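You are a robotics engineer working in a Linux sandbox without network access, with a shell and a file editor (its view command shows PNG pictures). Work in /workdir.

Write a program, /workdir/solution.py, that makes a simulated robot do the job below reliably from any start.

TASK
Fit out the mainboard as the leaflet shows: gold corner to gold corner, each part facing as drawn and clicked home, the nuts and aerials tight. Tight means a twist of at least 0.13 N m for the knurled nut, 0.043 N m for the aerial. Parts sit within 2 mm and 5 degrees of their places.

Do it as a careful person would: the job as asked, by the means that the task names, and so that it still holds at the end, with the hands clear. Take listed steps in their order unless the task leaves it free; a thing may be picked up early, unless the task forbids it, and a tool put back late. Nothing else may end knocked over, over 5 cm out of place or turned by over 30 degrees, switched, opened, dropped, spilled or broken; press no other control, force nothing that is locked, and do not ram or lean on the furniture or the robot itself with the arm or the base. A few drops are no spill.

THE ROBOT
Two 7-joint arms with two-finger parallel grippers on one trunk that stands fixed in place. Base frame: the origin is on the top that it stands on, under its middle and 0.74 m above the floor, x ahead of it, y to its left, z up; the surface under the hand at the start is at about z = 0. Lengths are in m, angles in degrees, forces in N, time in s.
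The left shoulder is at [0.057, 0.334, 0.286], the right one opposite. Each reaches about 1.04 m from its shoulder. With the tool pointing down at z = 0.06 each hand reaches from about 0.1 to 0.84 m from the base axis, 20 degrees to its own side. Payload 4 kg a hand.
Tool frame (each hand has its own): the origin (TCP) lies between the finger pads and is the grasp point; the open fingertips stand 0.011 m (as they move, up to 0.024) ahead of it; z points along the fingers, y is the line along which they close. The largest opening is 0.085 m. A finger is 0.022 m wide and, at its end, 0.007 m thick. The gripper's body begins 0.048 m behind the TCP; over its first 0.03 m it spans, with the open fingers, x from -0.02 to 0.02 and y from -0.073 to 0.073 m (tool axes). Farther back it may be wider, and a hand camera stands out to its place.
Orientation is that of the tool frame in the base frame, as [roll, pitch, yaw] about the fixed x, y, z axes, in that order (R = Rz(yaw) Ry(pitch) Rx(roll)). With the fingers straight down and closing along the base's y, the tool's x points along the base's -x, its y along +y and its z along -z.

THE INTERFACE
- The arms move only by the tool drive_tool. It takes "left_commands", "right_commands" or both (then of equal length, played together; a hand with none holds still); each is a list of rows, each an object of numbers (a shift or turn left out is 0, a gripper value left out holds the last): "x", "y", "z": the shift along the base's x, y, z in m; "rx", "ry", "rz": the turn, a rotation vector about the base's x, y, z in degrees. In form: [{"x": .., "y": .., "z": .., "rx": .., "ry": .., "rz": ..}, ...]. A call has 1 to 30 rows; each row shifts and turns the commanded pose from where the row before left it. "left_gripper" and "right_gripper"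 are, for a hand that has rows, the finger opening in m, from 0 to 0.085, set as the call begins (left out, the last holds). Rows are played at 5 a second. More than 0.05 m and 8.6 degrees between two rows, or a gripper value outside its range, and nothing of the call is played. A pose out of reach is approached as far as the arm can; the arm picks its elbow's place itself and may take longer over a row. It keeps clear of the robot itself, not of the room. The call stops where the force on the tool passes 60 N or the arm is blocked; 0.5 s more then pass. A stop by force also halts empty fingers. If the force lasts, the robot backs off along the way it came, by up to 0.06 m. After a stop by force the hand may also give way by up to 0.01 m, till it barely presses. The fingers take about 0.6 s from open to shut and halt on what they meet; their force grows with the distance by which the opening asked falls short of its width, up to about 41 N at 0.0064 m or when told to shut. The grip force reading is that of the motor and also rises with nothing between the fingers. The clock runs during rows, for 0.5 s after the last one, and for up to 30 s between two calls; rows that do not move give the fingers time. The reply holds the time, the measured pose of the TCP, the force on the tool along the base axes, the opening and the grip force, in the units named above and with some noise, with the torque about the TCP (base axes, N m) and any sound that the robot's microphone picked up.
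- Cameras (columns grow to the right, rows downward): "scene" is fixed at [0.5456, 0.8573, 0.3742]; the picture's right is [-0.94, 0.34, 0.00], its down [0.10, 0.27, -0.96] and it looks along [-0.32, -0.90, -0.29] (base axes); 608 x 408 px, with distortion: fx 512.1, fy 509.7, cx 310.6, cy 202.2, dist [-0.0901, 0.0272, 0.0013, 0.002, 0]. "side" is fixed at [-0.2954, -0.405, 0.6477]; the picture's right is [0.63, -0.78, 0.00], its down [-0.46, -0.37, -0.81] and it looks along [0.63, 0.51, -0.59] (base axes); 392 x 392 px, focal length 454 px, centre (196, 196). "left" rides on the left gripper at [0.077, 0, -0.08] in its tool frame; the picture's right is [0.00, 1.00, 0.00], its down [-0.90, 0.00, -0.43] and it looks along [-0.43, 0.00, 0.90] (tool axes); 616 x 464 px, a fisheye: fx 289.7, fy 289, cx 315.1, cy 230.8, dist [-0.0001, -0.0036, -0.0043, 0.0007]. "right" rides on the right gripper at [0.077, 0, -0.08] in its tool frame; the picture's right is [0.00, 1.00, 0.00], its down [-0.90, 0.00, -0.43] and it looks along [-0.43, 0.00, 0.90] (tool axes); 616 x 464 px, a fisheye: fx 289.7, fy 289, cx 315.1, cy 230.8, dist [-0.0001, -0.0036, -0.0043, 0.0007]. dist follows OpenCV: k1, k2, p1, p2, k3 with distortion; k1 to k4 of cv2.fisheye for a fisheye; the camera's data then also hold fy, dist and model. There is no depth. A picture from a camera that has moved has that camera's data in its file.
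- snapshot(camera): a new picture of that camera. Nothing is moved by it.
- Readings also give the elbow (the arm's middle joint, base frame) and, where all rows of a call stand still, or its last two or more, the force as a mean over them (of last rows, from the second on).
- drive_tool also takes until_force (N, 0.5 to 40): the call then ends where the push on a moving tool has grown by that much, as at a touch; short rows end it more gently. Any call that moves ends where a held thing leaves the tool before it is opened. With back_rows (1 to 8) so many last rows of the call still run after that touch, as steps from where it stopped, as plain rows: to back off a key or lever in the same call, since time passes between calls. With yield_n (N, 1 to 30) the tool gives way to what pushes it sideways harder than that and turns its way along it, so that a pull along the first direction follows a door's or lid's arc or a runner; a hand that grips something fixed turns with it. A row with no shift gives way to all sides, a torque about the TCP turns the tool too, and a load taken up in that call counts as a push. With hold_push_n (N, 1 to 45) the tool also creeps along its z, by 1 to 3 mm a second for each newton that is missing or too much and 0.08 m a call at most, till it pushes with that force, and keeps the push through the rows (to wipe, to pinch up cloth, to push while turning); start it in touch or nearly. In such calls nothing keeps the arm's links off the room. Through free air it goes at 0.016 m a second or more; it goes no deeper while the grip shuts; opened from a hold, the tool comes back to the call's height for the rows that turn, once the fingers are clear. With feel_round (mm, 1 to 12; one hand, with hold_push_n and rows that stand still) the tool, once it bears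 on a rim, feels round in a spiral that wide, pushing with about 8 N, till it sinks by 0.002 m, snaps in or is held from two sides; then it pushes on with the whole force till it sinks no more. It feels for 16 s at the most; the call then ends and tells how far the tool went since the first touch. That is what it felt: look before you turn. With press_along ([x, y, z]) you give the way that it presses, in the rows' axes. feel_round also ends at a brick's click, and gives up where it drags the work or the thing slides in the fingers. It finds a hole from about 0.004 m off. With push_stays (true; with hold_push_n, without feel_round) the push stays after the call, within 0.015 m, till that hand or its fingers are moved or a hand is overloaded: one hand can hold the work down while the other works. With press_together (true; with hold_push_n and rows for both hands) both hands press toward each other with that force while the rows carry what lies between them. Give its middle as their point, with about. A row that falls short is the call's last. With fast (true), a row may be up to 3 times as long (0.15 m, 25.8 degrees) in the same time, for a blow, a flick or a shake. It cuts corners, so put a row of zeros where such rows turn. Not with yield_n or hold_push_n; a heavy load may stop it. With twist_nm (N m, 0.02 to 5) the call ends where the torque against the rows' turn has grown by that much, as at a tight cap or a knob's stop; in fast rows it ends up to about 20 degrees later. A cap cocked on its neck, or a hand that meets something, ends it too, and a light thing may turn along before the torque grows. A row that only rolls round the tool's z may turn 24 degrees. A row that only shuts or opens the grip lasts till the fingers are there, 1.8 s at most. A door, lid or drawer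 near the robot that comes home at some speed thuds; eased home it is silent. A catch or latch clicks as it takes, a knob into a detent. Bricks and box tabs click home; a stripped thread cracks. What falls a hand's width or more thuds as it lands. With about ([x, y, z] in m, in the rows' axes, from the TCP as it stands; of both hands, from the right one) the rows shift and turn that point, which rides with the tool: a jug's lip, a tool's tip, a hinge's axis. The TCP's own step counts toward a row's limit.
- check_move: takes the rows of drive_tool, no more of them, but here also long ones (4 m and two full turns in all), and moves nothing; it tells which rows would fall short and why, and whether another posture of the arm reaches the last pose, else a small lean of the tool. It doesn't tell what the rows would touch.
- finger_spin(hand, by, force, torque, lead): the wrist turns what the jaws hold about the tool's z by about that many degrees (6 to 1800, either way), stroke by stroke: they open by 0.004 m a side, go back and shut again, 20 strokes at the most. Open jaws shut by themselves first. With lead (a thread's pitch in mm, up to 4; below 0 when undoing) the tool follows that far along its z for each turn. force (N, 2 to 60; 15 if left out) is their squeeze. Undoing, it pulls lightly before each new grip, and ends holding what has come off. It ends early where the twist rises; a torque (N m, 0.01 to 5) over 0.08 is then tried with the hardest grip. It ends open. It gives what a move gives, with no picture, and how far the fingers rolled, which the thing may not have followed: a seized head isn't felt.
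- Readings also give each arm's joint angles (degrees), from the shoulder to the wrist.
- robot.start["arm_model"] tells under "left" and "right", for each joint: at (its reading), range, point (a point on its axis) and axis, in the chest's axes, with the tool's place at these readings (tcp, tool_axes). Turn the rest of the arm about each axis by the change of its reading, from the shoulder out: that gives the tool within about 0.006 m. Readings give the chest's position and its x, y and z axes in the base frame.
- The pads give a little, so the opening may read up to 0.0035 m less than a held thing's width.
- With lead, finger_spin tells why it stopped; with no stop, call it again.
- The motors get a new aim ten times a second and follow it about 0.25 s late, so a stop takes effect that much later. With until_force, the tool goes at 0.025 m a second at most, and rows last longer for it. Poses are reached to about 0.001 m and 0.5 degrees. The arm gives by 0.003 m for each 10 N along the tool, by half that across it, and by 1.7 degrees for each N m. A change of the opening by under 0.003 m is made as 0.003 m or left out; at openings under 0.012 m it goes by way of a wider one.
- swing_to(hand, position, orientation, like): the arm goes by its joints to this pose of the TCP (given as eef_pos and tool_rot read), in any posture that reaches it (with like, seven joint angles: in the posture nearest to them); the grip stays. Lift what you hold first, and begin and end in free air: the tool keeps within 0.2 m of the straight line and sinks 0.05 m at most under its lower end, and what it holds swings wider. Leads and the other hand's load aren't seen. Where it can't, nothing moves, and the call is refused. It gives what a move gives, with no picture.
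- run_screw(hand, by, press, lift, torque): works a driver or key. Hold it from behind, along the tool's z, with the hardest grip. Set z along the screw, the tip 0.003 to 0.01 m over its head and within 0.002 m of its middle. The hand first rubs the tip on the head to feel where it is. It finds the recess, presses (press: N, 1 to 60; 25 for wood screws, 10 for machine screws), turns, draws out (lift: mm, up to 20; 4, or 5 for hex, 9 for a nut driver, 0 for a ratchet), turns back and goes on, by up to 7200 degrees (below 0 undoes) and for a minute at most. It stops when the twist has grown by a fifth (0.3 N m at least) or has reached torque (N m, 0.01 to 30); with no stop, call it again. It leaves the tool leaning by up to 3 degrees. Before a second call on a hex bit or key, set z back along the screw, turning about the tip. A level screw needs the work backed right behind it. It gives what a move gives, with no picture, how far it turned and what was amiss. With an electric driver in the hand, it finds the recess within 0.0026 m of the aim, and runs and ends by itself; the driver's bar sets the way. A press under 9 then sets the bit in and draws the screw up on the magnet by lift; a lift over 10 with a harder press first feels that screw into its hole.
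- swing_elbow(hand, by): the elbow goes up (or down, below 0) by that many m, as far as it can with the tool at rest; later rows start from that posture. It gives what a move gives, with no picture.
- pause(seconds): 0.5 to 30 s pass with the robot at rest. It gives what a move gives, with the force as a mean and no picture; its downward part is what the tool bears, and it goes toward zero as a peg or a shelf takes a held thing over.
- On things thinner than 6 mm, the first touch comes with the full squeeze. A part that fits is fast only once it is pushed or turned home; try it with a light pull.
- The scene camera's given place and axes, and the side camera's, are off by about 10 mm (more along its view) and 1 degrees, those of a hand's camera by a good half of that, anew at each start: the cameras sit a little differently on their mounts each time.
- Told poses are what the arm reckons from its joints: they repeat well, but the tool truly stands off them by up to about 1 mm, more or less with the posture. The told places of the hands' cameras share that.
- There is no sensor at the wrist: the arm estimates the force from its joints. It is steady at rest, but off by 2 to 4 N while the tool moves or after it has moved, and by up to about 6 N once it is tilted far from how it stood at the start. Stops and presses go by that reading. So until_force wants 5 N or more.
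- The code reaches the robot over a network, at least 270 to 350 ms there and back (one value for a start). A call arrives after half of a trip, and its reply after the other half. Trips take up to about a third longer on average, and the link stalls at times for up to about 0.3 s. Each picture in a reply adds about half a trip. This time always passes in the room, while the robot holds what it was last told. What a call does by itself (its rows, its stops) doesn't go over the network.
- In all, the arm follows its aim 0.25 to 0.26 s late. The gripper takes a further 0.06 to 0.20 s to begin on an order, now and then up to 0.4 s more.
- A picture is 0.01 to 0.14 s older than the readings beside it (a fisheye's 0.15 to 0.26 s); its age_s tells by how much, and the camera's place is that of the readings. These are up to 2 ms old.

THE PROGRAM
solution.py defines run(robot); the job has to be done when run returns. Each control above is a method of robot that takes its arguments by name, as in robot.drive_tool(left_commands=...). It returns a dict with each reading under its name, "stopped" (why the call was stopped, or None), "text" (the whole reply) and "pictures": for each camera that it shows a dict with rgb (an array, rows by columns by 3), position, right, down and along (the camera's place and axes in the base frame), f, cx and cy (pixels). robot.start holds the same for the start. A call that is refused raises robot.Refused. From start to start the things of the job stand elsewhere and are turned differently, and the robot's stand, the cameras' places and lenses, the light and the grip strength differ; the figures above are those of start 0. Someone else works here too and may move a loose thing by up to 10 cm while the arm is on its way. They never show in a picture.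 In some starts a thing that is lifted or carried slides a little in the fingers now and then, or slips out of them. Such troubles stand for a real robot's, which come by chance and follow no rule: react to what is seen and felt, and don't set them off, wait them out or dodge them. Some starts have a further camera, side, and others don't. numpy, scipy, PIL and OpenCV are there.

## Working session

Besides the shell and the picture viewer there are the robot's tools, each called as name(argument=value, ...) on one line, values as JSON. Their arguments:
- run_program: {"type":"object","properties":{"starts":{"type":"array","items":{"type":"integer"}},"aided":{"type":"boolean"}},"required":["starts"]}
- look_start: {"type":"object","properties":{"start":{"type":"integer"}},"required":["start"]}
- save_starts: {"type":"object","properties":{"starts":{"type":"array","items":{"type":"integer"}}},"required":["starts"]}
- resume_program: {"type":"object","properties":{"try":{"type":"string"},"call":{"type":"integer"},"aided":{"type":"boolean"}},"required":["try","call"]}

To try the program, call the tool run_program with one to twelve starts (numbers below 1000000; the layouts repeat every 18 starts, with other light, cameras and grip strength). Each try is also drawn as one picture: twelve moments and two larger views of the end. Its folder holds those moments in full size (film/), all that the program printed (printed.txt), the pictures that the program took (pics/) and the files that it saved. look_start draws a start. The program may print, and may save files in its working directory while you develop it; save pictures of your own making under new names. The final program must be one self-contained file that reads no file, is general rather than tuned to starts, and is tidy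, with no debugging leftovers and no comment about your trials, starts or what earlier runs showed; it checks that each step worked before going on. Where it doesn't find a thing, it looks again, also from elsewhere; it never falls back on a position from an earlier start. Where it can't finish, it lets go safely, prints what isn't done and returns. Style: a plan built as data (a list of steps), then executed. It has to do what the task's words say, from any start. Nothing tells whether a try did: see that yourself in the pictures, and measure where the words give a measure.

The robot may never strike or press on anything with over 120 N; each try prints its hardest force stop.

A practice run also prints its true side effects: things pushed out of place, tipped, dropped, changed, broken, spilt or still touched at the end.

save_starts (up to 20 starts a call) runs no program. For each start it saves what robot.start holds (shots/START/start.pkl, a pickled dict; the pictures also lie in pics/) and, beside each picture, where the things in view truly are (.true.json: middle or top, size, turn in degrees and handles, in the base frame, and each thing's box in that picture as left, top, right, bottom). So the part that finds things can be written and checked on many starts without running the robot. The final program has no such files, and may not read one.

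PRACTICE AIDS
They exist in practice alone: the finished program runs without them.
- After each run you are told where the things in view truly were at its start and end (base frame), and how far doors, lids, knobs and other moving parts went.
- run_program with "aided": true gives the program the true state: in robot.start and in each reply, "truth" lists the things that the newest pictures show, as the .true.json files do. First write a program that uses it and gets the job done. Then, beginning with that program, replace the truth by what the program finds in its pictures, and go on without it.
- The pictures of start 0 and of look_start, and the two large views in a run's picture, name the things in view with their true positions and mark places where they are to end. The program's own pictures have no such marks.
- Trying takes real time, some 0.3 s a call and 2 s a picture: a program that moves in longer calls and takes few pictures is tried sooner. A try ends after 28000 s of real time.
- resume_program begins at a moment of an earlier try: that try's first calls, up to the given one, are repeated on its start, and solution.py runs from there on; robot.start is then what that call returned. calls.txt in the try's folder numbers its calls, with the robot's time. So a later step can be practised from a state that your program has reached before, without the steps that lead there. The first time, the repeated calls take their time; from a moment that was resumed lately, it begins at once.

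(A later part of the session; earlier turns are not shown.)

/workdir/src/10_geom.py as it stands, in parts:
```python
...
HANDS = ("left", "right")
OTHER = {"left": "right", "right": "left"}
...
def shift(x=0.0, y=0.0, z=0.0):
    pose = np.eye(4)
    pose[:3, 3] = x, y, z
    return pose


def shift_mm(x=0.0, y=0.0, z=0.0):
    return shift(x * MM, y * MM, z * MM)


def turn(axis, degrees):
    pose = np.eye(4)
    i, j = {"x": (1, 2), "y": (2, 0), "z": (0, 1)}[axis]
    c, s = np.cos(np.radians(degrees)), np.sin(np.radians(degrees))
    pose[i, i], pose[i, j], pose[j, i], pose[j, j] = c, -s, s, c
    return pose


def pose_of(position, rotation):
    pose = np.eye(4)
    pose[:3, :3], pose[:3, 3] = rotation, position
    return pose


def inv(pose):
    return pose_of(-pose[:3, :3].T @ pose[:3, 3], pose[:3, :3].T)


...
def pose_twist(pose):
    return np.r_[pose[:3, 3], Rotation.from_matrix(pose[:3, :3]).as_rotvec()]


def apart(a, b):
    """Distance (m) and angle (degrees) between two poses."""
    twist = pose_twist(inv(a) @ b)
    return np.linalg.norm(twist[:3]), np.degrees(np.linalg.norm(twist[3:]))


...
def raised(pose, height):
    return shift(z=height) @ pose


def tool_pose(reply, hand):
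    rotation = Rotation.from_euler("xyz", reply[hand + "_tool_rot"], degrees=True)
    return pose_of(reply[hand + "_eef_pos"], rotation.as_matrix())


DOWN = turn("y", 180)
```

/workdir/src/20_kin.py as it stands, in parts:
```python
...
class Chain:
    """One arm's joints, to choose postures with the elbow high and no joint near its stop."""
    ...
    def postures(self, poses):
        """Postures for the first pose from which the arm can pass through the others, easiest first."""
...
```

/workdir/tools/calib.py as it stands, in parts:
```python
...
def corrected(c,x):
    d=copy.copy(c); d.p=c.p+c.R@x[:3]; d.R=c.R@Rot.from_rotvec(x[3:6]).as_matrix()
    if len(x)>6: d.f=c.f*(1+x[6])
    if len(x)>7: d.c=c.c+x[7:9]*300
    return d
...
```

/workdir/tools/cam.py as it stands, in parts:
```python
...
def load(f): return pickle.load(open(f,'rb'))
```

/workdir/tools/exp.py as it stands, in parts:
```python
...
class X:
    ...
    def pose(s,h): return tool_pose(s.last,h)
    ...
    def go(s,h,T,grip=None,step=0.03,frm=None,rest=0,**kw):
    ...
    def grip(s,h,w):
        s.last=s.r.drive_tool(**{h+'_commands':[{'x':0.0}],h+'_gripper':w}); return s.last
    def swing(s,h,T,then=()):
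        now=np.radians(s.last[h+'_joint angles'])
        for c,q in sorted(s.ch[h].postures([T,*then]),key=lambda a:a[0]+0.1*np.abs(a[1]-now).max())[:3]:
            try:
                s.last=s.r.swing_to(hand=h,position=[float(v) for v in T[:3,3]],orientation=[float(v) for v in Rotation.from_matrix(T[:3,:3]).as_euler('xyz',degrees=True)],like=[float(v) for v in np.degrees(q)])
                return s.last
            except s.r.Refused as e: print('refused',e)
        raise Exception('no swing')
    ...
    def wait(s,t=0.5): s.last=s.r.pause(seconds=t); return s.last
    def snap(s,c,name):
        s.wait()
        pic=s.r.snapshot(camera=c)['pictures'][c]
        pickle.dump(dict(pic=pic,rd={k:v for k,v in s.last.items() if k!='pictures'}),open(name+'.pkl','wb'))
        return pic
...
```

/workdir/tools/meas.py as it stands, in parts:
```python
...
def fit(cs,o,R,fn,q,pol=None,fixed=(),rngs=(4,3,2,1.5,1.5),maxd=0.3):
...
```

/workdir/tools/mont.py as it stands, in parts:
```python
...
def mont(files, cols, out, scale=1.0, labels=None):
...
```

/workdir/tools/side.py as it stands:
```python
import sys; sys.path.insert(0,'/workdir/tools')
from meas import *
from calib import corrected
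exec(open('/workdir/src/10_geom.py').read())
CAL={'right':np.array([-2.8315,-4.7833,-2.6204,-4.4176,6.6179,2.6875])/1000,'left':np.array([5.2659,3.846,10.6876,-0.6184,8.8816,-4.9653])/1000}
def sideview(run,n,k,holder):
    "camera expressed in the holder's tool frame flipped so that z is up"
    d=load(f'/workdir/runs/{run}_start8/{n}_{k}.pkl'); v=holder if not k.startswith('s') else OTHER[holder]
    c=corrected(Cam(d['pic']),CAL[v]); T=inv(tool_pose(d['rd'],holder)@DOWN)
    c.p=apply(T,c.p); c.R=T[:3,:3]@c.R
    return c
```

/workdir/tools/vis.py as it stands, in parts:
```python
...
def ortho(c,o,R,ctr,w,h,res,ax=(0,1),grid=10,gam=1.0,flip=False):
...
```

View /workdir/tmp/m.png

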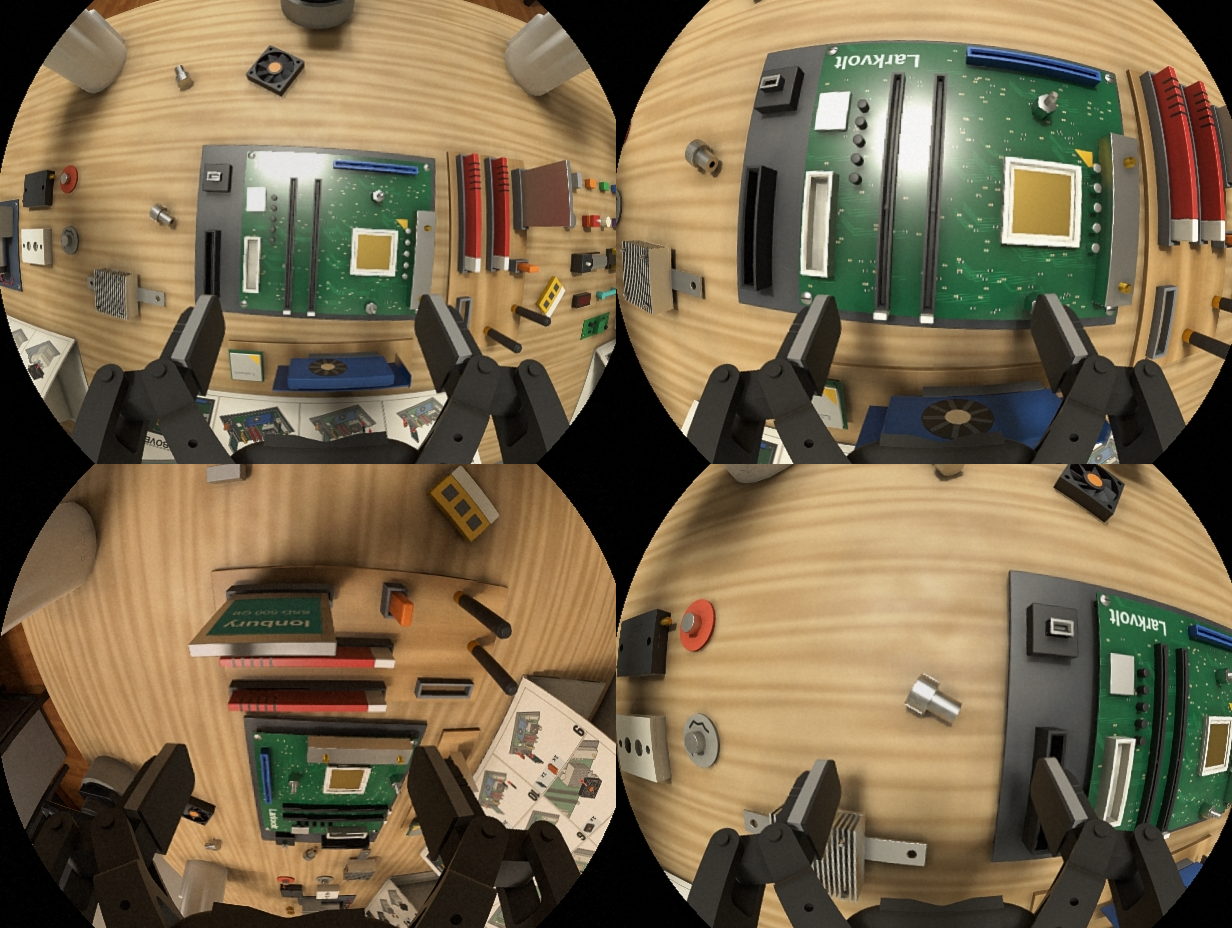

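```bash
cd /workdir; sed -n '/^def run/,$p' runs/008_start8/solution.py; sed -n '/^def run/,$p' runs/009_start8/solution.py; cat runs/009_start8/printed.txt | head -60
```

```text
def run(robot):
    x=X(robot)
    items=[('mem','left',[0.293,0.174,0.049],0,0.022,.025),('usb','left',[0.359,0.258,0.058],90,0.032,.03),('aer','left',[0.443,0.22,0.080],0,0.03,.04),('ssd','left',[0.273,0.26,0.108],0,0.022,.06),('gpu','left',[0.462,0.023,0.076],90,0.04,.04),
      ('pow','left',[0.411,0.343,0.024],158,0.07,.02),
      ('cpu','right',[0.468,-0.081,0.039],90,0.06,.02),('sink','right',[0.391,-0.252,0.037],-5,0.075,.02),('fan','right',[0.121,-0.05,0.025],-122+180,0.07,.02),('nut','right',[0.297,-0.18,0.028],-30,0.04,.018)]
    for n,h,p,yaw,w,dz in items:
        o=OTHER[h]; sg=1 if h=='left' else -1
        G=shift(*p)@turn('z',yaw)@DOWN
        U=shift(p[0],p[1],0.22)@turn('z',yaw)@DOWN
        x.swing(o,shift(0.35,-0.33*sg,0.33)@turn('z',-60*sg)@DOWN)
        x.swing(h,U,[G]); x.grip(h,w)
        x.go(h,raised(G,0.05)); x.snap(h,n+'_b'); x.go(h,G,step=0.01,rest=2,until_force=8); x.show(h,n,G); x.snap(h,n+'_c')
        x.grip(h,0.0); x.show(h,'shut',G); G=x.pose(h); x.snap(h,n+'_d')
        x.go(h,raised(G,0.03),step=0.005); x.show(h,'lift'); x.go(h,U); x.snap(h,n+'_e')
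        H=shift(0.40,0.14*sg,0.30)@turn('z',0)@DOWN
        x.swing(h,H,[H@turn('z',-a*sg) for a in (45,90,135,180)])
        D=0.2 if n in('mem','gpu','sink') else 0.17 if n=='ssd' else 0.155
        tgt=[0.40,0.14*sg,0.30-dz]
        x.swing(o,shift(0,-0.1*sg,0)@camlook(tgt,0.17,90*sg,0,180))
        x.go(o,camlook(tgt,D,90*sg,-20,180))
        for k,a in enumerate((0,45,90,135,180)):
            x.go(h,H@turn('z',-a*sg)); x.snap(o,n+f'_s{k}'); x.show(h,n)
        x.go(o,camlook(tgt,D,90*sg,0,180))
        for k,a in enumerate((180,90,0)):
            x.go(h,H@turn('z',-a*sg)); x.snap(o,n+f'_s{k+5}')
        x.go(o,shift(0,-0.1*sg,0)@camlook(tgt,0.17,90*sg,0,180))
        pass
        x.swing(h,U,[G]); x.go(h,raised(G,0.025),rest=2); x.go(h,raised(G,0.025),rest=2); x.show(h,'over',raised(G,0.025))
        x.go(h,G,step=0.004,until_force=10); x.show(h,'back',G)
        x.grip(h,w); x.go(h,U)
def run(robot):
    x=X(robot)
    items=[('mem','left',[0.293,0.174,0.049],0,0.022,.025),('usb','left',[0.359,0.258,0.058],90,0.032,.03),('aer','left',[0.443,0.22,0.080],0,0.03,.04),('ssd','left',[0.273,0.26,0.108],0,0.022,.06),('gpu','left',[0.462,0.023,0.076],90,0.04,.04),
      ('pow','left',[0.411,0.343,0.024],158,0.07,.02),
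      ('cpu','right',[0.468,-0.081,0.039],90,0.06,.02),('sink','right',[0.391,-0.252,0.037],-5,0.075,.02),('fan','right',[0.121,-0.05,0.025],-122+180,0.07,.02),('nut','right',[0.297,-0.18,0.028],-30,0.04,.018)]
    for n,h,p,yaw,w,dz in items[5:]:
        o=OTHER[h]; sg=1 if h=='left' else -1
        G=shift(*p)@turn('z',yaw)@DOWN
        U=shift(p[0],p[1],0.22)@turn('z',yaw)@DOWN
        x.swing(o,shift(0.35,-0.33*sg,0.33)@turn('z',-60*sg)@DOWN)
        x.swing(h,U,[G]); x.grip(h,w)
        x.go(h,raised(G,0.05)); x.snap(h,n+'_b'); x.go(h,G,step=0.01,rest=2,until_force=8); x.show(h,n,G); x.snap(h,n+'_c')
        x.grip(h,0.0); x.show(h,'shut',G); G=x.pose(h); x.snap(h,n+'_d')
        x.go(h,raised(G,0.03),step=0.005); x.show(h,'lift'); x.go(h,U); x.snap(h,n+'_e')
        H=shift(0.40,0.14*sg,0.30)@turn('z',0)@DOWN
        x.swing(h,H,[H@turn('z',-a*sg) for a in (45,90,135,180)])
        D=0.2 if n in('mem','gpu','sink') else 0.17 if n=='ssd' else 0.155
        tgt=[0.40,0.14*sg,0.30-dz]
        x.swing(o,shift(0,-0.1*sg,0)@camlook(tgt,0.17,90*sg,0,180))
        x.go(o,camlook(tgt,D,90*sg,-20,180))
        for k,a in enumerate((0,45,90,135,180)):
            x.go(h,H@turn('z',-a*sg)); x.snap(o,n+f'_s{k}'); x.show(h,n)
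        x.go(o,camlook(tgt,D,90*sg,0,180))
        for k,a in enumerate((180,90,0)):
            x.go(h,H@turn('z',-a*sg)); x.snap(o,n+f'_s{k+5}')
        x.go(o,shift(0,-0.1*sg,0)@camlook(tgt,0.17,90*sg,0,180))
        x.swing(o,shift(0.35,-0.33*sg,0.33)@turn('z',-60*sg)@DOWN)
        x.swing(h,U,[G]); x.go(h,raised(G,0.025),rest=2); x.go(h,raised(G,0.025),rest=2); x.show(h,'over',raised(G,0.025))
        x.go(h,G,step=0.004,until_force=10); x.show(h,'back',G)
        x.grip(h,w); x.go(h,U)
pow 18.3 [0.4112, 0.3431, 0.0239] err [ 0.2  0.1 -0.1] [-0.02 -0.32 -0.4 ] F [-2.2, -3.4, 0.6] w 0.0703 0.1  {}
shut 22.0 [0.4114, 0.3434, 0.0239] err [ 0.4  0.4 -0.1] [-0.11 -0.28 -0.4 ] F [-1.8, -3.0, 2.5] w 0.0 33.2  {}
lift 26.0 [0.4123, 0.3436, 0.0534]  F [-0.4, -1.9, 1.1] w 0.0 33.5  {}
pow 49.4 [0.3992, 0.1402, 0.2993]  F [-0.5, -2.8, 0.0] w 0.0 33.3  {}
pow 53.4 [0.3999, 0.1401, 0.3003]  F [-1.9, 0.6, 0.1] w 0.0 32.7  {}
pow 57.2 [0.4001, 0.14, 0.299]  F [-0.8, -0.8, -0.5] w 0.0 33.3  {}
pow 61.2 [0.4002, 0.1396, 0.301]  F [-2.0, -1.5, 0.2] w 0.0 33.5  {}
pow 65.1 [0.4003, 0.1407, 0.2998]  F [-2.4, -1.8, -0.7] w 0.0 33.0  {}
over 101.3 [0.4114, 0.3437, 0.0488] err [ 0.   0.3 -0.1] [-0.13 -0.05  0.3 ] F [-2.9, -2.5, 1.5] w 0.0 33.4  {}
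back 103.6 [0.4119, 0.3433, 0.0239] err [ 0.5 -0.1  0. ] [-0.05  0.13 -0.1 ] F [-1.7, -1.5, 1.3] w 0.0 33.2  {}
cpu 135.2 [0.4681, -0.0816, 0.039] err [ 0.1 -0.6  0. ] [0.1 0.2 0.1] F [1.8, 2.6, 0.7] w 0.0601 0.1  {}
shut 139.2 [0.4681, -0.0816, 0.0392] err [ 0.1 -0.6  0.2] [0.1 0.1 0.1] F [1.7, 2.6, 0.8] w 0.0399 42.2  {}
lift 143.1 [0.4677, -0.0815, 0.069]  F [0.2, 0.5, -0.6] w 0.0399 42.6  {}
cpu 173.9 [0.3999, -0.1403, 0.2993]  F [1.8, 1.1, -1.0] w 0.0399 42.8  {}
cpu 178.1 [0.4001, -0.14, 0.3]  F [2.1, 0.7, 0.1] w 0.0399 42.7  {}
cpu 182.1 [0.3999, -0.1402, 0.3]  F [2.5, 2.9, -0.9] w 0.0399 42.4  {}
cpu 186.0 [0.4001, -0.1406, 0.3]  F [2.1, -0.2, 1.3] w 0.0399 43.1  {}
cpu 190.0 [0.4001, -0.1398, 0.2998]  F [2.3, 2.5, -1.0] w 0.0399 42.5  {}
over 233.9 [0.468, -0.0811, 0.0639] err [-0.1  0.5 -0.3] [-0.1 -0.1 -0. ] F [0.9, 2.3, 0.5] w 0.0399 42.6  {}
back 236.1 [0.469, -0.0818, 0.04] err [ 0.9 -0.2  0.8] [-0.1 -0.1  0.1] F [2.6, 0.6, 0.8] w 0.0399 42.5  {}
sink 264.6 [0.3911, -0.2531, 0.0366] err [ 0.1 -1.1 -0.4] [ 0.2  -0.02 -0.  ] F [3.0, 2.2, -0.1] w 0.0749 0.1  {}
shut 268.5 [0.3913, -0.253, 0.0369] err [ 0.3 -1.  -0.1] [ 0.19 -0.12  0.  ] F [2.5, 2.2, -0.3] w 0.0541 42.5  {}
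lift 272.4 [0.3915, -0.2526, 0.0669]  F [1.9, 0.1, -2.2] w 0.0541 42.8  {}
sink 291.7 [0.4, -0.1398, 0.3002]  F [1.8, 2.0, -2.1] w 0.0541 41.8  {}
sink 295.7 [0.3998, -0.1402, 0.2998]  F [1.7, 0.8, -0.7] w 0.0541 42.3  {}
sink 299.8 [0.3999, -0.1402, 0.3002]  F [1.6, 1.6, -1.6] w 0.0541 42.6  {}
sink 303.7 [0.3998, -0.1403, 0.2999]  F [2.5, 1.2, -2.5] w 0.0541 42.6  {}
sink 307.7 [0.4, -0.1399, 0.3005]  F [2.8, 1.6, -0.8] w 0.0541 42.3  {}
over 339.4 [0.3916, -0.2533, 0.062] err [ 0.3 -0.3  0.1] [-0.1   0.01 -0.  ] F [0.3, 1.9, -0.8] w 0.0541 42.4  {}
back 341.7 [0.3914, -0.2535, 0.0371] err [ 0.1 -0.5  0.2] [-0.1   0.01 -0.  ] F [3.2, 0.5, 1.1] w 0.0541 42.3  {}
fan 358.1 [0.1212, -0.0507, 0.0255] err [ 0.2 -0.7  0.5] [ 0.08 -0.05  0.  ] F [2.8, 1.2, 2.0] w 0.07 0.0  {}
shut 362.1 [0.1212, -0.0506, 0.0256] err [ 0.2 -0.6  0.6] [0.14 0.03 0.  ] F [2.8, 1.4, 2.0] w 0.0502 43.2  {}
lift 366.1 [0.1206, -0.0502, 0.0551]  F [2.0, 1.1, -0.7] w 0.0502 41.9  {}
fan 385.6 [0.3998, -0.1402, 0.2998]  F [1.9, 2.0, 0.6] w 0.0502 42.5  {}
fan 389.6 [0.3995, -0.1403, 0.2996]  F [2.4, 0.9, 0.1] w 0.0502 42.7  {}
fan 393.5 [0.4007, -0.1404, 0.3001]  F [0.9, 1.5, -1.4] w 0.0502 43.2  {}
fan 397.7 [0.3994, -0.1397, 0.3006]  F [2.8, 2.9, 0.8] w 0.0502 42.0  {}
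fan 401.7 [0.4007, -0.1401, 0.2998]  F [2.0, 2.3, -1.5] w 0.0502 42.9  {}
over 434.0 [0.1216, -0.0497, 0.0509] err [0.4 0.9 0.3] [-0.17  0.11 -0.4 ] F [2.3, 2.2, 0.0] w 0.0502 42.5  {}
back 436.2 [0.1207, -0.0509, 0.0256] err [-0.5 -0.3  0. ] [ 0.23 -0.38  0.1 ] F [1.0, 1.3, 0.6] w 0.0502 43.0  {}
nut 452.6 [0.2967, -0.1796, 0.0273] err [-0.3  0.4 -0.7] [ 0.02 -0.36  0.4 ] F [3.3, 2.7, -0.7] w 0.0396 0.1  {}
shut 456.0 [0.2969, -0.1796, 0.0274] err [-0.1  0.4 -0.6] [ 0.02 -0.36  0.4 ] F [3.4, 2.9, -0.6] w 0.0277 42.5  {}
lift 460.2 [0.2971, -0.179, 0.0579]  F [2.3, 0.5, -2.1] w 0.0277 42.9  {}
nut 479.6 [0.3997, -0.14, 0.2998]  F [0.4, 0.9, -0.5] w 0.0277 42.6  {}
nut 483.6 [0.4009, -0.1402, 0.3004]  F [1.7, 1.7, -0.1] w 0.0277 42.9  {}
nut 487.6 [0.4003, -0.1398, 0.2997]  F [2.8, 0.9, 0.8] w 0.0277 43.0  {}
nut 491.6 [0.4001, -0.1399, 0.2993]  F [3.0, 3.5, -1.5] w 0.0277 43.2  {}
nut 495.6 [0.4005, -0.1405, 0.2999]  F [1.8, 1.4, 1.1] w 0.0277 42.8  {}
over 527.8 [0.2976, -0.1793, 0.0525] err [0.7 0.3 0.1] [0. 0. 0.] F [0.6, 2.0, -0.9] w 0.0277 42.7  {}
back 530.1 [0.2961, -0.1784, 0.0274] err [-0.8  1.2  0. ] [0. 0. 0.] F [1.0, 1.5, -1.3] w 0.0277 43.3  {}
```

```bash
cd /workdir; cat > tools/b8.py <<'E'
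import sys; sys.path.insert(0,'/workdir/tools')
from side import *
MOUNT0=pose_of([0.077,0,-0.0795],Rotation.from_euler('xyz',[-25.5,0,90],degrees=True).as_matrix())
def getcam(f,h):
    d=load(f); c=Cam(d['pic']); T=tool_pose(d['rd'],h)
    Rt=c.R@MOUNT0[:3,:3].T
    b=c.p-(T[:3,3]+Rt@MOUNT0[:3,3]); c.p=c.p-b; c.b=b
    return corrected(c,CAL[h])
if __name__=='__main__':
    cs=[getcam(f'runs/003_start8/{a}{i}.pkl','right') for a in 'BC' for i in range(12)]
    print(np.array([c.b for c in cs]).mean(0)*1000,np.array([c.b for c in cs]).std(0)*1000)
    o=[0.317,-0.003,0]; R=Rz(-93)
    for n,q in dict(pad=[-62,16,35,35,22],frame=[-62,16,48.7,48.7,24.5],pw=[63,35,16.7,57.8,30],blue=[-60.4,-73,92.2,9.9,27],usb=[110,-55,15,9.3,28],chip=[63,-32.5,20,25,22.5],io=[-114,22.3,22,104,33.5],pcb=[-23.5,0,203,170,17.5],stand=[0,0,270,190,7.5]).items():
        print(n,fit(cs,o,R,rect,q))
    ims=[ortho(cs[i],o,R,[-105,22,36],60,130,0.25,gam=0.7) for i in (12,14,15,17,19,21)]
    mont(ims,6,'tmp/m.png')
E
python3 tools/b8.py
```

```text
Traceback (most recent call last):
  File "/workdir/tools/b8.py", line 10, in <module>
    cs=[getcam(f'runs/003_start8/{a}{i}.pkl','right') for a in 'BC' for i in range(12)]
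        ~~~~~~^^^^^^^^^^^^^^^^^^^^^^^^^^^^^^^^^^^^^^^
  File "/workdir/tools/b8.py", line 5, in getcam
    d=load(f); c=Cam(d['pic']); T=tool_pose(d['rd'],h)
                                  ~~~~~~~~~^^^^^^^^^^^
  File "<string>", line 81, in tool_pose
KeyError: 'right_tool_rot'
```

View /workdir/tmp/m.png

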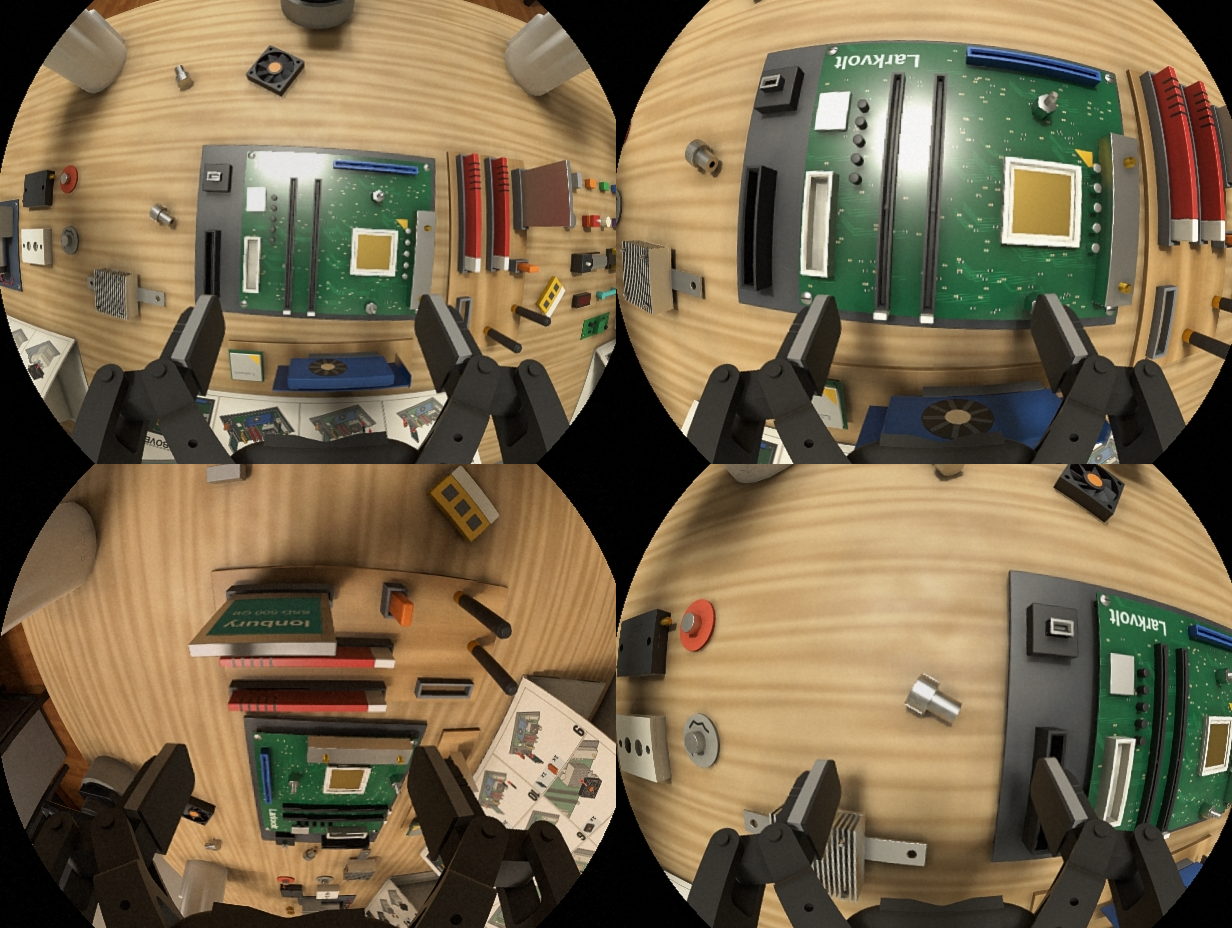

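```bash
cd /workdir; cat > tools/b8.py <<'E'
import sys,glob; sys.path.insert(0,'/workdir/tools')
from side import *
MOUNT0=pose_of([0.077,0,-0.0795],Rotation.from_euler('xyz',[-25.5,0,90],degrees=True).as_matrix())
def offs(f,h):
    d=load(f); c=Cam(d['pic']); T=tool_pose(d['rd'],h)
    return c.p-(T[:3,3]+c.R@MOUNT0[:3,:3].T@MOUNT0[:3,3])
B={'right':np.array([offs(f,'right') for f in glob.glob('/workdir/runs/009_start8/cpu_[b-e].pkl')+glob.glob('/workdir/runs/008_start8/mem_s*.pkl')]),
   'left':np.array([offs(f,'left') for f in glob.glob('/workdir/runs/008_start8/mem_[b-e].pkl')+glob.glob('/workdir/runs/009_start8/cpu_s*.pkl')])}
def getcam(f,h):
    c=Cam(load(f)['pic']); c.p=c.p-B[h].mean(0)
    return corrected(c,CAL[h])
if __name__=='__main__':
    print({h:(B[h].mean(0)*1000,B[h].std(0)*1000) for h in B})
    cs=[getcam(f'runs/003_start8/{a}{i}.pkl','right') for a in 'BC' for i in range(12)]
    o=[0.317,-0.003,0]; R=Rz(-93)
    for n,q in dict(pad=[-62,16,35,35,22],frame=[-62,16,48.7,48.7,24.5],pw=[63,35,16.7,57.8,30],blue=[-60.4,-73,92.2,9.9,27],usb=[110,-55,15,9.3,28],chip=[63,-32.5,20,25,22.5],io=[-114,22.3,22,104,33.5],pcb=[-23.5,0,203,170,17.5],stand=[0,0,270,190,7.5]).items():
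        print(n,fit(cs,o,R,rect,q))
    ims=[ortho(cs[i],o,R,[-105,22,36],50,130,0.25,gam=0.7) for i in (12,14,15,17,19,21)]
    mont(ims,6,'tmp/m.png')
E
python3 tools/b8.py
```

```text
{'right': (array([ 1.44786409, -1.01805964, -0.33413154]), array([0.15037394, 0.31078902, 0.13184211])), 'left': (array([0.15401182, 0.52978323, 0.03050294]), array([0.0826318 , 0.29169734, 0.15239066]))}
pad (array([-62.6 ,  15.9 ,  35.4 ,  35.39,  21.82]), 0.19, 601)
frame (array([-62.67,  15.9 ,  48.78,  48.76,  24.28]), 0.22, 576)
pw (array([62.38, 34.83, 16.75, 57.85, 29.71]), 0.25, 549)
blue (array([-60.85, -73.1 ,  90.68,   8.19,  27.63]), 0.23, 599)
usb (array([109.32, -55.33,  14.97,   9.25,  27.48]), 0.22, 608)
chip (array([ 62.3 , -32.81,  20.  ,  25.18,  22.35]), 0.24, 636)
io (array([-114.68,   21.93,   22.32,  104.2 ,   33.19]), 0.26, 370)
pcb (array([-2.4100e+01, -3.0000e-02,  2.0296e+02,  1.7012e+02,  1.7340e+01]), 0.37, 480)
stand (array([-5.8000e-01, -2.4000e-01,  2.7056e+02,  1.9045e+02,  6.3200e+00]), 0.23, 470)
```

View /workdir/tmp/m.png

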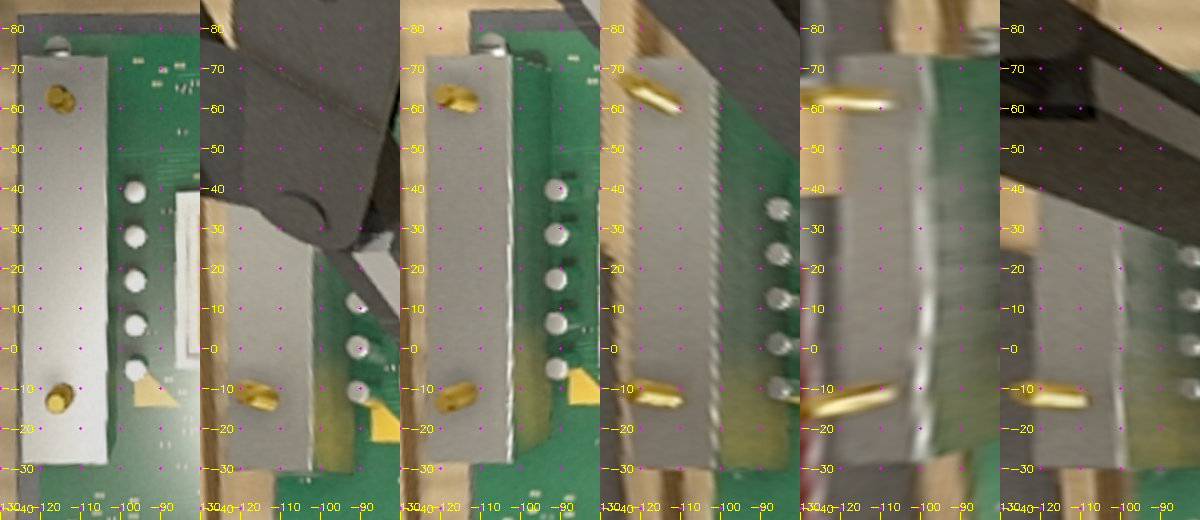

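```bash
cd /workdir; cat > tools/mkexp.sh <<'E'
#!/bin/bash
cat /workdir/src/10_geom.py /workdir/src/20_kin.py /workdir/tools/exp.py /workdir/tools/exp2.py "$1" > /workdir/solution.py
E
chmod +x tools/mkexp.sh
cat > tools/exp2.py <<'E'
B8=shift(0.317,-0.003)@turn('z',-93.03)@shift_mm(-0.6,-0.15)
def tip(w): return 11+np.sqrt(57.5**2-(w/2-5.7)**2)-44
class Y(X):
    def __init__(s,robot):
        s.r=robot; s.last=robot.start
        st=pickle.load(open('/workdir/shots/8/start.pkl','rb')) if 'arm_model' not in robot.start else robot.start
        s.ch={h:Chain(st,h) for h in HANDS}
        if 'left_eef_pos' not in s.last: s.wait()
    def park(s,h):
        sg=1 if h=='left' else -1
        P=shift(0.35,0.33*sg,0.33)@turn('z',60*sg)@DOWN
        if apart(s.pose(h),P)[0]>0.02: s.swing(h,P)
    def rel(s,h,d,n=1,rest=0,**kw):
        s.last=s.r.drive_tool(**{h+'_commands':[dict(x=d[0]/n/1000,y=d[1]/n/1000,z=d[2]/n/1000)]*n+[dict(x=0.0)]*rest},**kw); return s.last
    def say(s,h,tag,ref=None):
        r=s.last; e=''
        if ref is not None:
            p=s.pose(h); e=f"err {(p[:3,3]-ref[:3,3])*1000} {np.degrees(pose_twist(p@inv(ref))[3:])}"
        t=[l for l in r['text'].split('\n') if not l.startswith(('left_','right_','chest','clock','truth'))]
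        print(tag,r['clock'],e,'F',r[h+'_contact_force'],'M',r[h+'_moment'],'w',r[h+'_gripper_width'],' | '.join(t)[:400])
    def choose(s,h,P,T,gs):
        best=None
        for g in gs:
            a=s.ch[h].postures([raised(P@g,0.1),P@g]); b=s.ch[h].postures([raised(T@g,0.1),T@g])
            if a and b and (best is None or a[0][0]+b[0][0]<best[0]): best=(a[0][0]+b[0][0],g)
        return best[1]
    def pick(s,h,G,w,n):
        s.park(OTHER[h]); U=raised(G,0.2-G[2,3])
        s.swing(h,U,[G]); s.grip(h,w); s.go(h,raised(G,0.03),rest=2); s.go(h,G,step=0.01,rest=2,until_force=8); s.say(h,n+' at',G)
        s.grip(h,0.0); s.say(h,'shut',G); G=s.pose(h); s.rel(h,[0,0,30],6); s.go(h,U); return G
    def over(s,h,G,n,hover=0.025):
        s.swing(h,raised(G,0.21-G[2,3]),[G]); H=raised(G,hover); s.go(h,H,rest=2)
        for _ in range(3):
            if np.linalg.norm((s.pose(h)[:3,3]-H[:3,3])[:2])<0.0004: break
            s.go(h,H,rest=2)
        s.say(h,n+' over',H); s.snap(h,n+'_over')
    def push(s,h,G,n,hover=25,f=25):
        s.rel(h,[0,0,-hover-4],15,until_force=6); s.say(h,'touch',G); s.snap(h,n+'_touch')
        s.rel(h,[0,0,0],10,hold_push_n=f); s.say(h,'push',G); s.snap(h,n+'_push')
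    def leave(s,h,G,n,w):
        s.grip(h,w); s.say(h,'open',G); s.rel(h,[0,0,40],4); s.snap(h,n+'_left'); s.rel(h,[0,0,80],3)
def top(z,yaws,x=0,y=0): return [shift_mm(x,y,z)@turn('z',a)@DOWN for a in yaws]
E
cat > tmp/e1.py <<'E'
def run(robot):
    x=Y(robot)
    print(x.wait()['text'])
    jobs=[('cpu','right',shift(.468,-.081,.018)@turn('z',-90),B8@shift_mm(-62,16,21.8),top(3+tip(40),(0,180)),.056,25,15),
          ('sink','right',shift(.391,-.252,0)@turn('z',-5),B8@shift_mm(-62,16,27.8),top(37,(90,-90)),.072,30,15),
          ('fan','right',shift(.121,-.050,0)@turn('z',-122),B8@shift_mm(-62,16,60),top(26,(0,90,180,-90)),.068,25,20),
          ('mem','left',shift(.293,.174,.006)@turn('z',-90),B8@shift_mm(0,12,18.5),top(43,(90,-90)),.022,25,30),
          ('gpu','left',shift(.462,.023,.006)@turn('z',-90),B8@shift_mm(-60.4+7.5,-73,18.5),top(70,(0,180)),.04,25,30)]
    for n,h,P,T,gs,w,hv,f in jobs[:4]:
        g=x.choose(h,P,T,gs)
        G=x.pick(h,P@g,w,n); x.over(h,T@g,n,hv/1000); x.push(h,T@g,n,hv,f)
        x.rel(h,[0,0,5],5,until_force=8); x.say(h,'pull',T@g)
        x.rel(h,[0,0,0],6,hold_push_n=8); x.say(h,'push',T@g)
        x.leave(h,T@g,n,w)
E
tools/mkexp.sh tmp/e1.py
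```

```text
(no output)
```

run_program(starts=[8], aided=true)

```text
start 8: the program ran to its end; ended at 208 s after 106 calls; force stops 0; side effects: none; picture: runs/010_start8/film.png
truly, at the start (base frame, m): mainboard test stand middle [0.317, -0.003, 0.021], turned -93.0 degrees; processor middle [0.468, -0.081, 0.021], turned -90.0 degrees; heat sink middle [0.391, -0.252, 0.019], turned -5.0 degrees; memory module middle [0.293, 0.174, 0.023], turned -90.0 degrees; memory module middle [0.293, 0.216, 0.023], turned -90.0 degrees; graphics card middle [0.462, 0.023, 0.04], turned -90.0 degrees; power module middle [0.411, 0.343, 0.005], turned 158.0 degrees; solid-state drive middle [0.273, 0.26, 0.056], turned -90.0 degrees; boot stick middle [0.359, 0.258, 0.027], turned -90.0 degrees; small fan middle [0.121, -0.05, 0.008], turned -122.0 degrees; knurled nut middle [0.297, -0.18, 0.01], turned 60.0 degrees; aerial middle [0.443, 0.22, 0.041], turned -90.0 degrees; knurled nut middle [0.117, -0.172, 0.01], turned -152.0 degrees; aerial middle [0.418, 0.264, 0.041], turned -90.0 degrees; mainboard leaflet middle [0.615, -0.023, 0.133], turned -91.0 degrees; display module middle [0.426, 0.43, 0.007], turned -90.0 degrees
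truly, at the end (base frame, m): mainboard test stand middle [0.317, -0.003, 0.021], turned -93.0 degrees; processor middle [0.336, 0.059, 0.025], turned -93.0 degrees; heat sink middle [0.336, 0.059, 0.047], turned -93.0 degrees; memory module middle [0.329, -0.003, 0.037], turned -93.0 degrees; memory module middle [0.293, 0.216, 0.023], turned -90.0 degrees; graphics card middle [0.462, 0.023, 0.04], turned -90.0 degrees; power module middle [0.411, 0.343, 0.005], turned 158.0 degrees; solid-state drive middle [0.273, 0.26, 0.056], turned -90.0 degrees; boot stick middle [0.359, 0.258, 0.027], turned -90.0 degrees; small fan middle [0.336, 0.059, 0.067], turned -93.0 degrees; knurled nut middle [0.297, -0.18, 0.01], turned 60.0 degrees; aerial middle [0.443, 0.22, 0.041], turned -90.0 degrees; knurled nut middle [0.117, -0.172, 0.01], turned -152.0 degrees; aerial middle [0.418, 0.264, 0.041], turned -90.0 degrees; mainboard leaflet middle [0.615, -0.023, 0.133], turned -91.0 degrees; torn diaphragm middle [0.328, -0.358, 0.007], turned -90.0 degrees
33] F [-1.5, -3.9, 20.3] M [-0.41, 0.35, 0.08] w 0.0502 right joints allow a turn about the tool's z of: [260.0, -200.0] | heard: snap
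pull 141.2 err [ 0.16  0.83 -0.2 ] [-0.3   0.01  0.33] F [2.3, 1.4, 2.3] M [-0.42, 0.38, 0.11] w 0.0502 right joints allow a turn about the tool's z of: [260.0, -200.0] | stopped in row 2 (right hand): the force on the tool changed by as much as was asked; the commanded pose now lies on the row's line, as far along as the tool got
push 143.2 err [ 0.26  1.03 -0.3 ] [-0.3   0.01  0.33] F [1.7, 0.3, 7.6] M [-0.49, 0.44, 0.1] w 0.0502 right joints allow a turn about the tool's z of: [260.0, -200.0]
open 145.1 err [ 0.26  0.93 -0.3 ] [-0.3   0.01  0.33] F [2.6, 2.1, 1.2] M [-0.38, 0.4, 0.13] w 0.0677 right joints allow a turn about the tool's z of: [260.0, -200.0]
mem at 172.9 err [ 0.1  0.2 -0.3] [ 0.   0.2 -0. ] F [-2.7, -0.5, 1.7] M [0.07, -0.34, -0.01] w 0.0221 left joints allow a turn about the tool's z of: [290.0, -220.0]
shut 174.4 err [ 0.3 -0.1 -0.2] [-0.1  0.2  0. ] F [-2.3, -1.7, 2.0] M [0.12, -0.28, -0.02] w 0.0073 left joints allow a turn about the tool's z of: [290.0, -220.0]
mem over 184.9 err [ 0.23 -0.17  0.4 ] [-0.1   0.01 -0.07] F [-2.2, -1.5, 0.9] M [0.21, -0.13, 0.05] w 0.0073 left joints allow a turn about the tool's z of: [290.0, -190.0]
touch 190.7 err [-0.07 -0.27  2.5 ] [-0.1   0.01 -0.07] F [-1.3, -1.9, 1.5] M [0.29, 0.03, -0.08] w 0.0073 left joints allow a turn about the tool's z of: [290.0, -190.0] | stopped in row 15 (left hand): the force on the tool changed by as much as was asked; the commanded pose now lies on the row's line, as far along as the tool got
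push 195.5 err [ 0.03 -0.17  1.6 ] [-0.   -0.   -0.07] F [-4.7, 5.3, 29.8] M [0.27, 0.36, -0.08] w 0.0073 left joints allow a turn about the tool's z of: [290.0, -190.0] | heard: snap
pull 198.8 err [ 0.13 -0.07  1.6 ] [-0.1   0.01 -0.07] F [-0.8, -1.6, 1.5] M [0.12, 0.05, -0.09] w 0.0073 left joints allow a turn about the tool's z of: [290.0, -190.0] | stopped in row 2 (left hand): the force on the tool changed by as much as was asked; the commanded pose now lies on the row's line, as far along as the tool got
push 200.8 err [ 0.13 -0.07  1.6 ] [-0.   -0.   -0.07] F [-1.4, -0.2, 8.0] M [0.18, 0.1, -0.07] w 0.0073 left joints allow a turn about the tool's z of: [290.0, -190.0]
open 202.7 err [ 0.13 -0.07  1.5 ] [-0.1   0.01 -0.07] F [-0.4, -1.2, 0.7] M [0.12, 0.02, -0.1] w 0.0221 left joints allow a turn about the tool's z of: [290.0, -190.0]
```

```bash
cd /workdir; sed -i 's/t=\[l for l in r\[.text.\].split(.\\n.) if not l.startswith((.left_.,.right_.,.chest.,.clock.,.truth.))\]/t=[l.replace("the force on the tool changed by as much as was asked; the commanded pose now lies on the row'"'"'s line, as far along as the tool got","UF") for l in r["text"].split("\\n") if not l.startswith(("left_","right_","chest","clock","truth")) and "joints allow" not in l]/' tools/exp2.py; sed -e 's/\(left\|right\) joints allow[^|]*//' -e "s/the force on the tool changed.*/UF/" runs/010_start8/printed.txt | head -52 | cut -c1-220; python3 -c "
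import pickle
d=pickle.load(open('runs/010_start8/cpu_push.pkl','rb')); print(d['rd'].keys())"
```

```text
clock: 1.2
left_eef_pos: [0.4685, 0.2756, 0.3194]
left_tool_rot: [-180.0, 0.0, -180.0]
left_contact_force: [0.0, 0.1, 0.2]
left_mean force: [-0.04, 0.07, -0.04]
left_moment: [0.0, -0.01, 0.02]
left_gripper_width: 0.0851
left_finger_force: 0.1
left_joint angles: [-34.1, 25.6, -63.3, 86.1, 22.9, 82.4, 150.1]
left_elbow: [0.2009, 0.436, 0.668]
right_eef_pos: [0.4531, -0.0789, 0.3015]
right_tool_rot: [-180.0, 0.0, -180.0]
right_contact_force: [0.0, 0.0, -0.1]
right_mean force: [0.01, 0.01, 0.0]
right_moment: [-0.01, 0.02, 0.0]
right_gripper_width: 0.0851
right_finger_force: 0.0
right_joint angles: [20.0, 23.5, -19.0, 79.2, 7.6, 78.5, 140.9]
right_elbow: [0.2179, -0.279, 0.6731]
chest position: [0.0001, 0.0002, 0.2858]
chest axes: [[1.0, 0.0, 0.0], [0.0, 1.0, 0.0], [0.0, 0.0, 1.0]]
cpu at 15.6 err [ 0.1  -0.3  -0.29] [-0.1 -0.1  0.1] F [1.2, 2.7, 2.5] M [-0.47, 0.19, 0.01] w 0.0561 
shut 17.2 err [ 0.1  -0.4  -0.29] [-0.1 -0.1 -0.4] F [1.1, 1.8, 2.6] M [-0.36, 0.19, 0.0] w 0.0347 
cpu over 31.0 err [-0.84 -0.57 -0.59] [ 0.   -0.   -0.37] F [2.2, 0.8, -0.1] M [-0.14, 0.28, 0.07] w 0.0347 
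touch 36.9 err [-0.34 -0.27  0.51] [ 0.   -0.   -0.37] F [0.9, 1.6, 2.1] M [-0.33, 0.06, 0.08] w 0.0347 | stopped in row 15 (right hand): UF
push 41.6 err [-0.34 -0.27  0.41] [ 0.1  -0.01 -0.27] F [-1.1, -2.0, 14.4] M [-0.36, 0.14, 0.1] w 0.0347 
pull 44.8 err [-0.34 -0.47  0.51] [ 0.    0.   -0.37] F [1.6, 1.6, 2.2] M [-0.38, 0.18, 0.09] w 0.0347 | stopped in row 2 (right hand): UF
push 46.9 err [-0.24 -0.17  0.41] [-0.01 -0.1  -0.27] F [2.2, -0.6, 8.2] M [-0.29, 0.24, 0.08] w 0.0347 
open 48.7 err [-0.34 -0.17  0.41] [ 0.   -0.   -0.37] F [1.6, 1.8, 1.5] M [-0.33, 0.15, 0.08] w 0.0554 
sink at 63.4 err [ 0.3 -0.1  1.2] [-0.02 -0.2   0.2 ] F [0.6, 1.6, 0.1] M [-0.25, 0.07, 0.09] w 0.0716 
shut 65.3 err [ 0.4 -0.1  1.3] [-0.03 -0.3   0.2 ] F [0.7, 0.9, 2.5] M [-0.06, 0.21, 0.14] w 0.0541 
sink over 83.8 err [-0.44 -0.57 -0.2 ] [-0.38  0.32 -0.07] F [0.1, 2.1, -0.8] M [-0.26, -0.11, 0.05] w 0.0541 
touch 89.4 err [ 0.06 -0.07  1.5 ] [-0.39  0.22 -0.07] F [1.0, 2.0, 2.5] M [-0.25, 0.12, 0.06] w 0.0541 | stopped in row 14 (right hand): UF
push 94.2 err [0.76 0.63 1.4 ] [-0.2   0.01  0.13] F [0.3, -0.7, 13.9] M [-0.26, -0.07, -0.04] w 0.0541 
pull 97.4 err [0.56 0.33 1.4 ] [-0.2  -0.09  0.13] F [1.1, 1.5, 1.7] M [-0.23, 0.15, 0.07] w 0.0541 | stopped in row 2 (right hand): UF
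push 99.5 err [0.76 0.23 1.4 ] [-0.1   0.01 -0.27] F [-0.7, 1.7, 8.6] M [-0.51, -0.14, 0.34] w 0.0541 
open 101.2 err [ 0.76 -0.07  1.3 ] [-0.09  0.11 -0.27] F [1.1, 1.8, -0.3] M [-0.31, 0.16, 0.08] w 0.0723 
fan at 116.4 err [ 0.  -0.1 -0.4] [0.14 0.03 0.1 ] F [2.2, 1.6, 0.8] M [-0.24, 0.38, 0.04] w 0.068 
shut 118.2 err [ 0.   0.1 -0.1] [ 0.08 -0.05 -0.  ] F [2.3, 1.6, 0.9] M [-0.22, 0.39, 0.04] w 0.0502 
fan over 127.3 err [ 0.26 -0.17  0.2 ] [-0.3   0.01  0.33] F [1.4, 1.2, 0.6] M [-0.17, 0.23, 0.12] w 0.0502 
touch 133.2 err [-0.14  0.33  1.1 ] [-0.3   0.01  0.33] F [1.1, 2.3, 1.0] M [-0.4, 0.17, 0.08] w 0.0502 | stopped in row 15 (right hand): UF
push 138.0 err [ 0.26  1.13 -0.3 ] [-0.4  -0.08  0.33] F [-1.5, -3.9, 20.3] M [-0.41, 0.35, 0.08] w 0.0502 | heard: snap
pull 141.2 err [ 0.16  0.83 -0.2 ] [-0.3   0.01  0.33] F [2.3, 1.4, 2.3] M [-0.42, 0.38, 0.11] w 0.0502 | stopped in row 2 (right hand): UF
push 143.2 err [ 0.26  1.03 -0.3 ] [-0.3   0.01  0.33] F [1.7, 0.3, 7.6] M [-0.49, 0.44, 0.1] w 0.0502 
open 145.1 err [ 0.26  0.93 -0.3 ] [-0.3   0.01  0.33] F [2.6, 2.1, 1.2] M [-0.38, 0.4, 0.13] w 0.0677 
mem at 172.9 err [ 0.1  0.2 -0.3] [ 0.   0.2 -0. ] F [-2.7, -0.5, 1.7] M [0.07, -0.34, -0.01] w 0.0221 
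shut 174.4 err [ 0.3 -0.1 -0.2] [-0.1  0.2  0. ] F [-2.3, -1.7, 2.0] M [0.12, -0.28, -0.02] w 0.0073 
mem over 184.9 err [ 0.23 -0.17  0.4 ] [-0.1   0.01 -0.07] F [-2.2, -1.5, 0.9] M [0.21, -0.13, 0.05] w 0.0073 
touch 190.7 err [-0.07 -0.27  2.5 ] [-0.1   0.01 -0.07] F [-1.3, -1.9, 1.5] M [0.29, 0.03, -0.08] w 0.0073 | stopped in row 15 (left hand): UF
push 195.5 err [ 0.03 -0.17  1.6 ] [-0.   -0.   -0.07] F [-4.7, 5.3, 29.8] M [0.27, 0.36, -0.08] w 0.0073 | heard: snap
pull 198.8 err [ 0.13 -0.07  1.6 ] [-0.1   0.01 -0.07] F [-0.8, -1.6, 1.5] M [0.12, 0.05, -0.09] w 0.0073 | stopped in row 2 (left hand): UF
push 200.8 err [ 0.13 -0.07  1.6 ] [-0.   -0.   -0.07] F [-1.4, -0.2, 8.0] M [0.18, 0.1, -0.07] w 0.0073 
dict_keys(['stopped', 'text', 'clock', 'left_eef_pos', 'left_tool_rot', 'left_contact_force', 'left_mean force', 'left_moment', 'left_gripper_width', 'left_finger_force', 'left_joint angles', 'left_elbow', 'right_eef_pos', 'right_tool_rot', 'right_contact_force', 'right_mean force', 'right_moment', 'right_gripper_width', 'right_finger_force', 'right_joint angles', 'right_elbow', 'chest position', 'chest axes', 'truth'])
```

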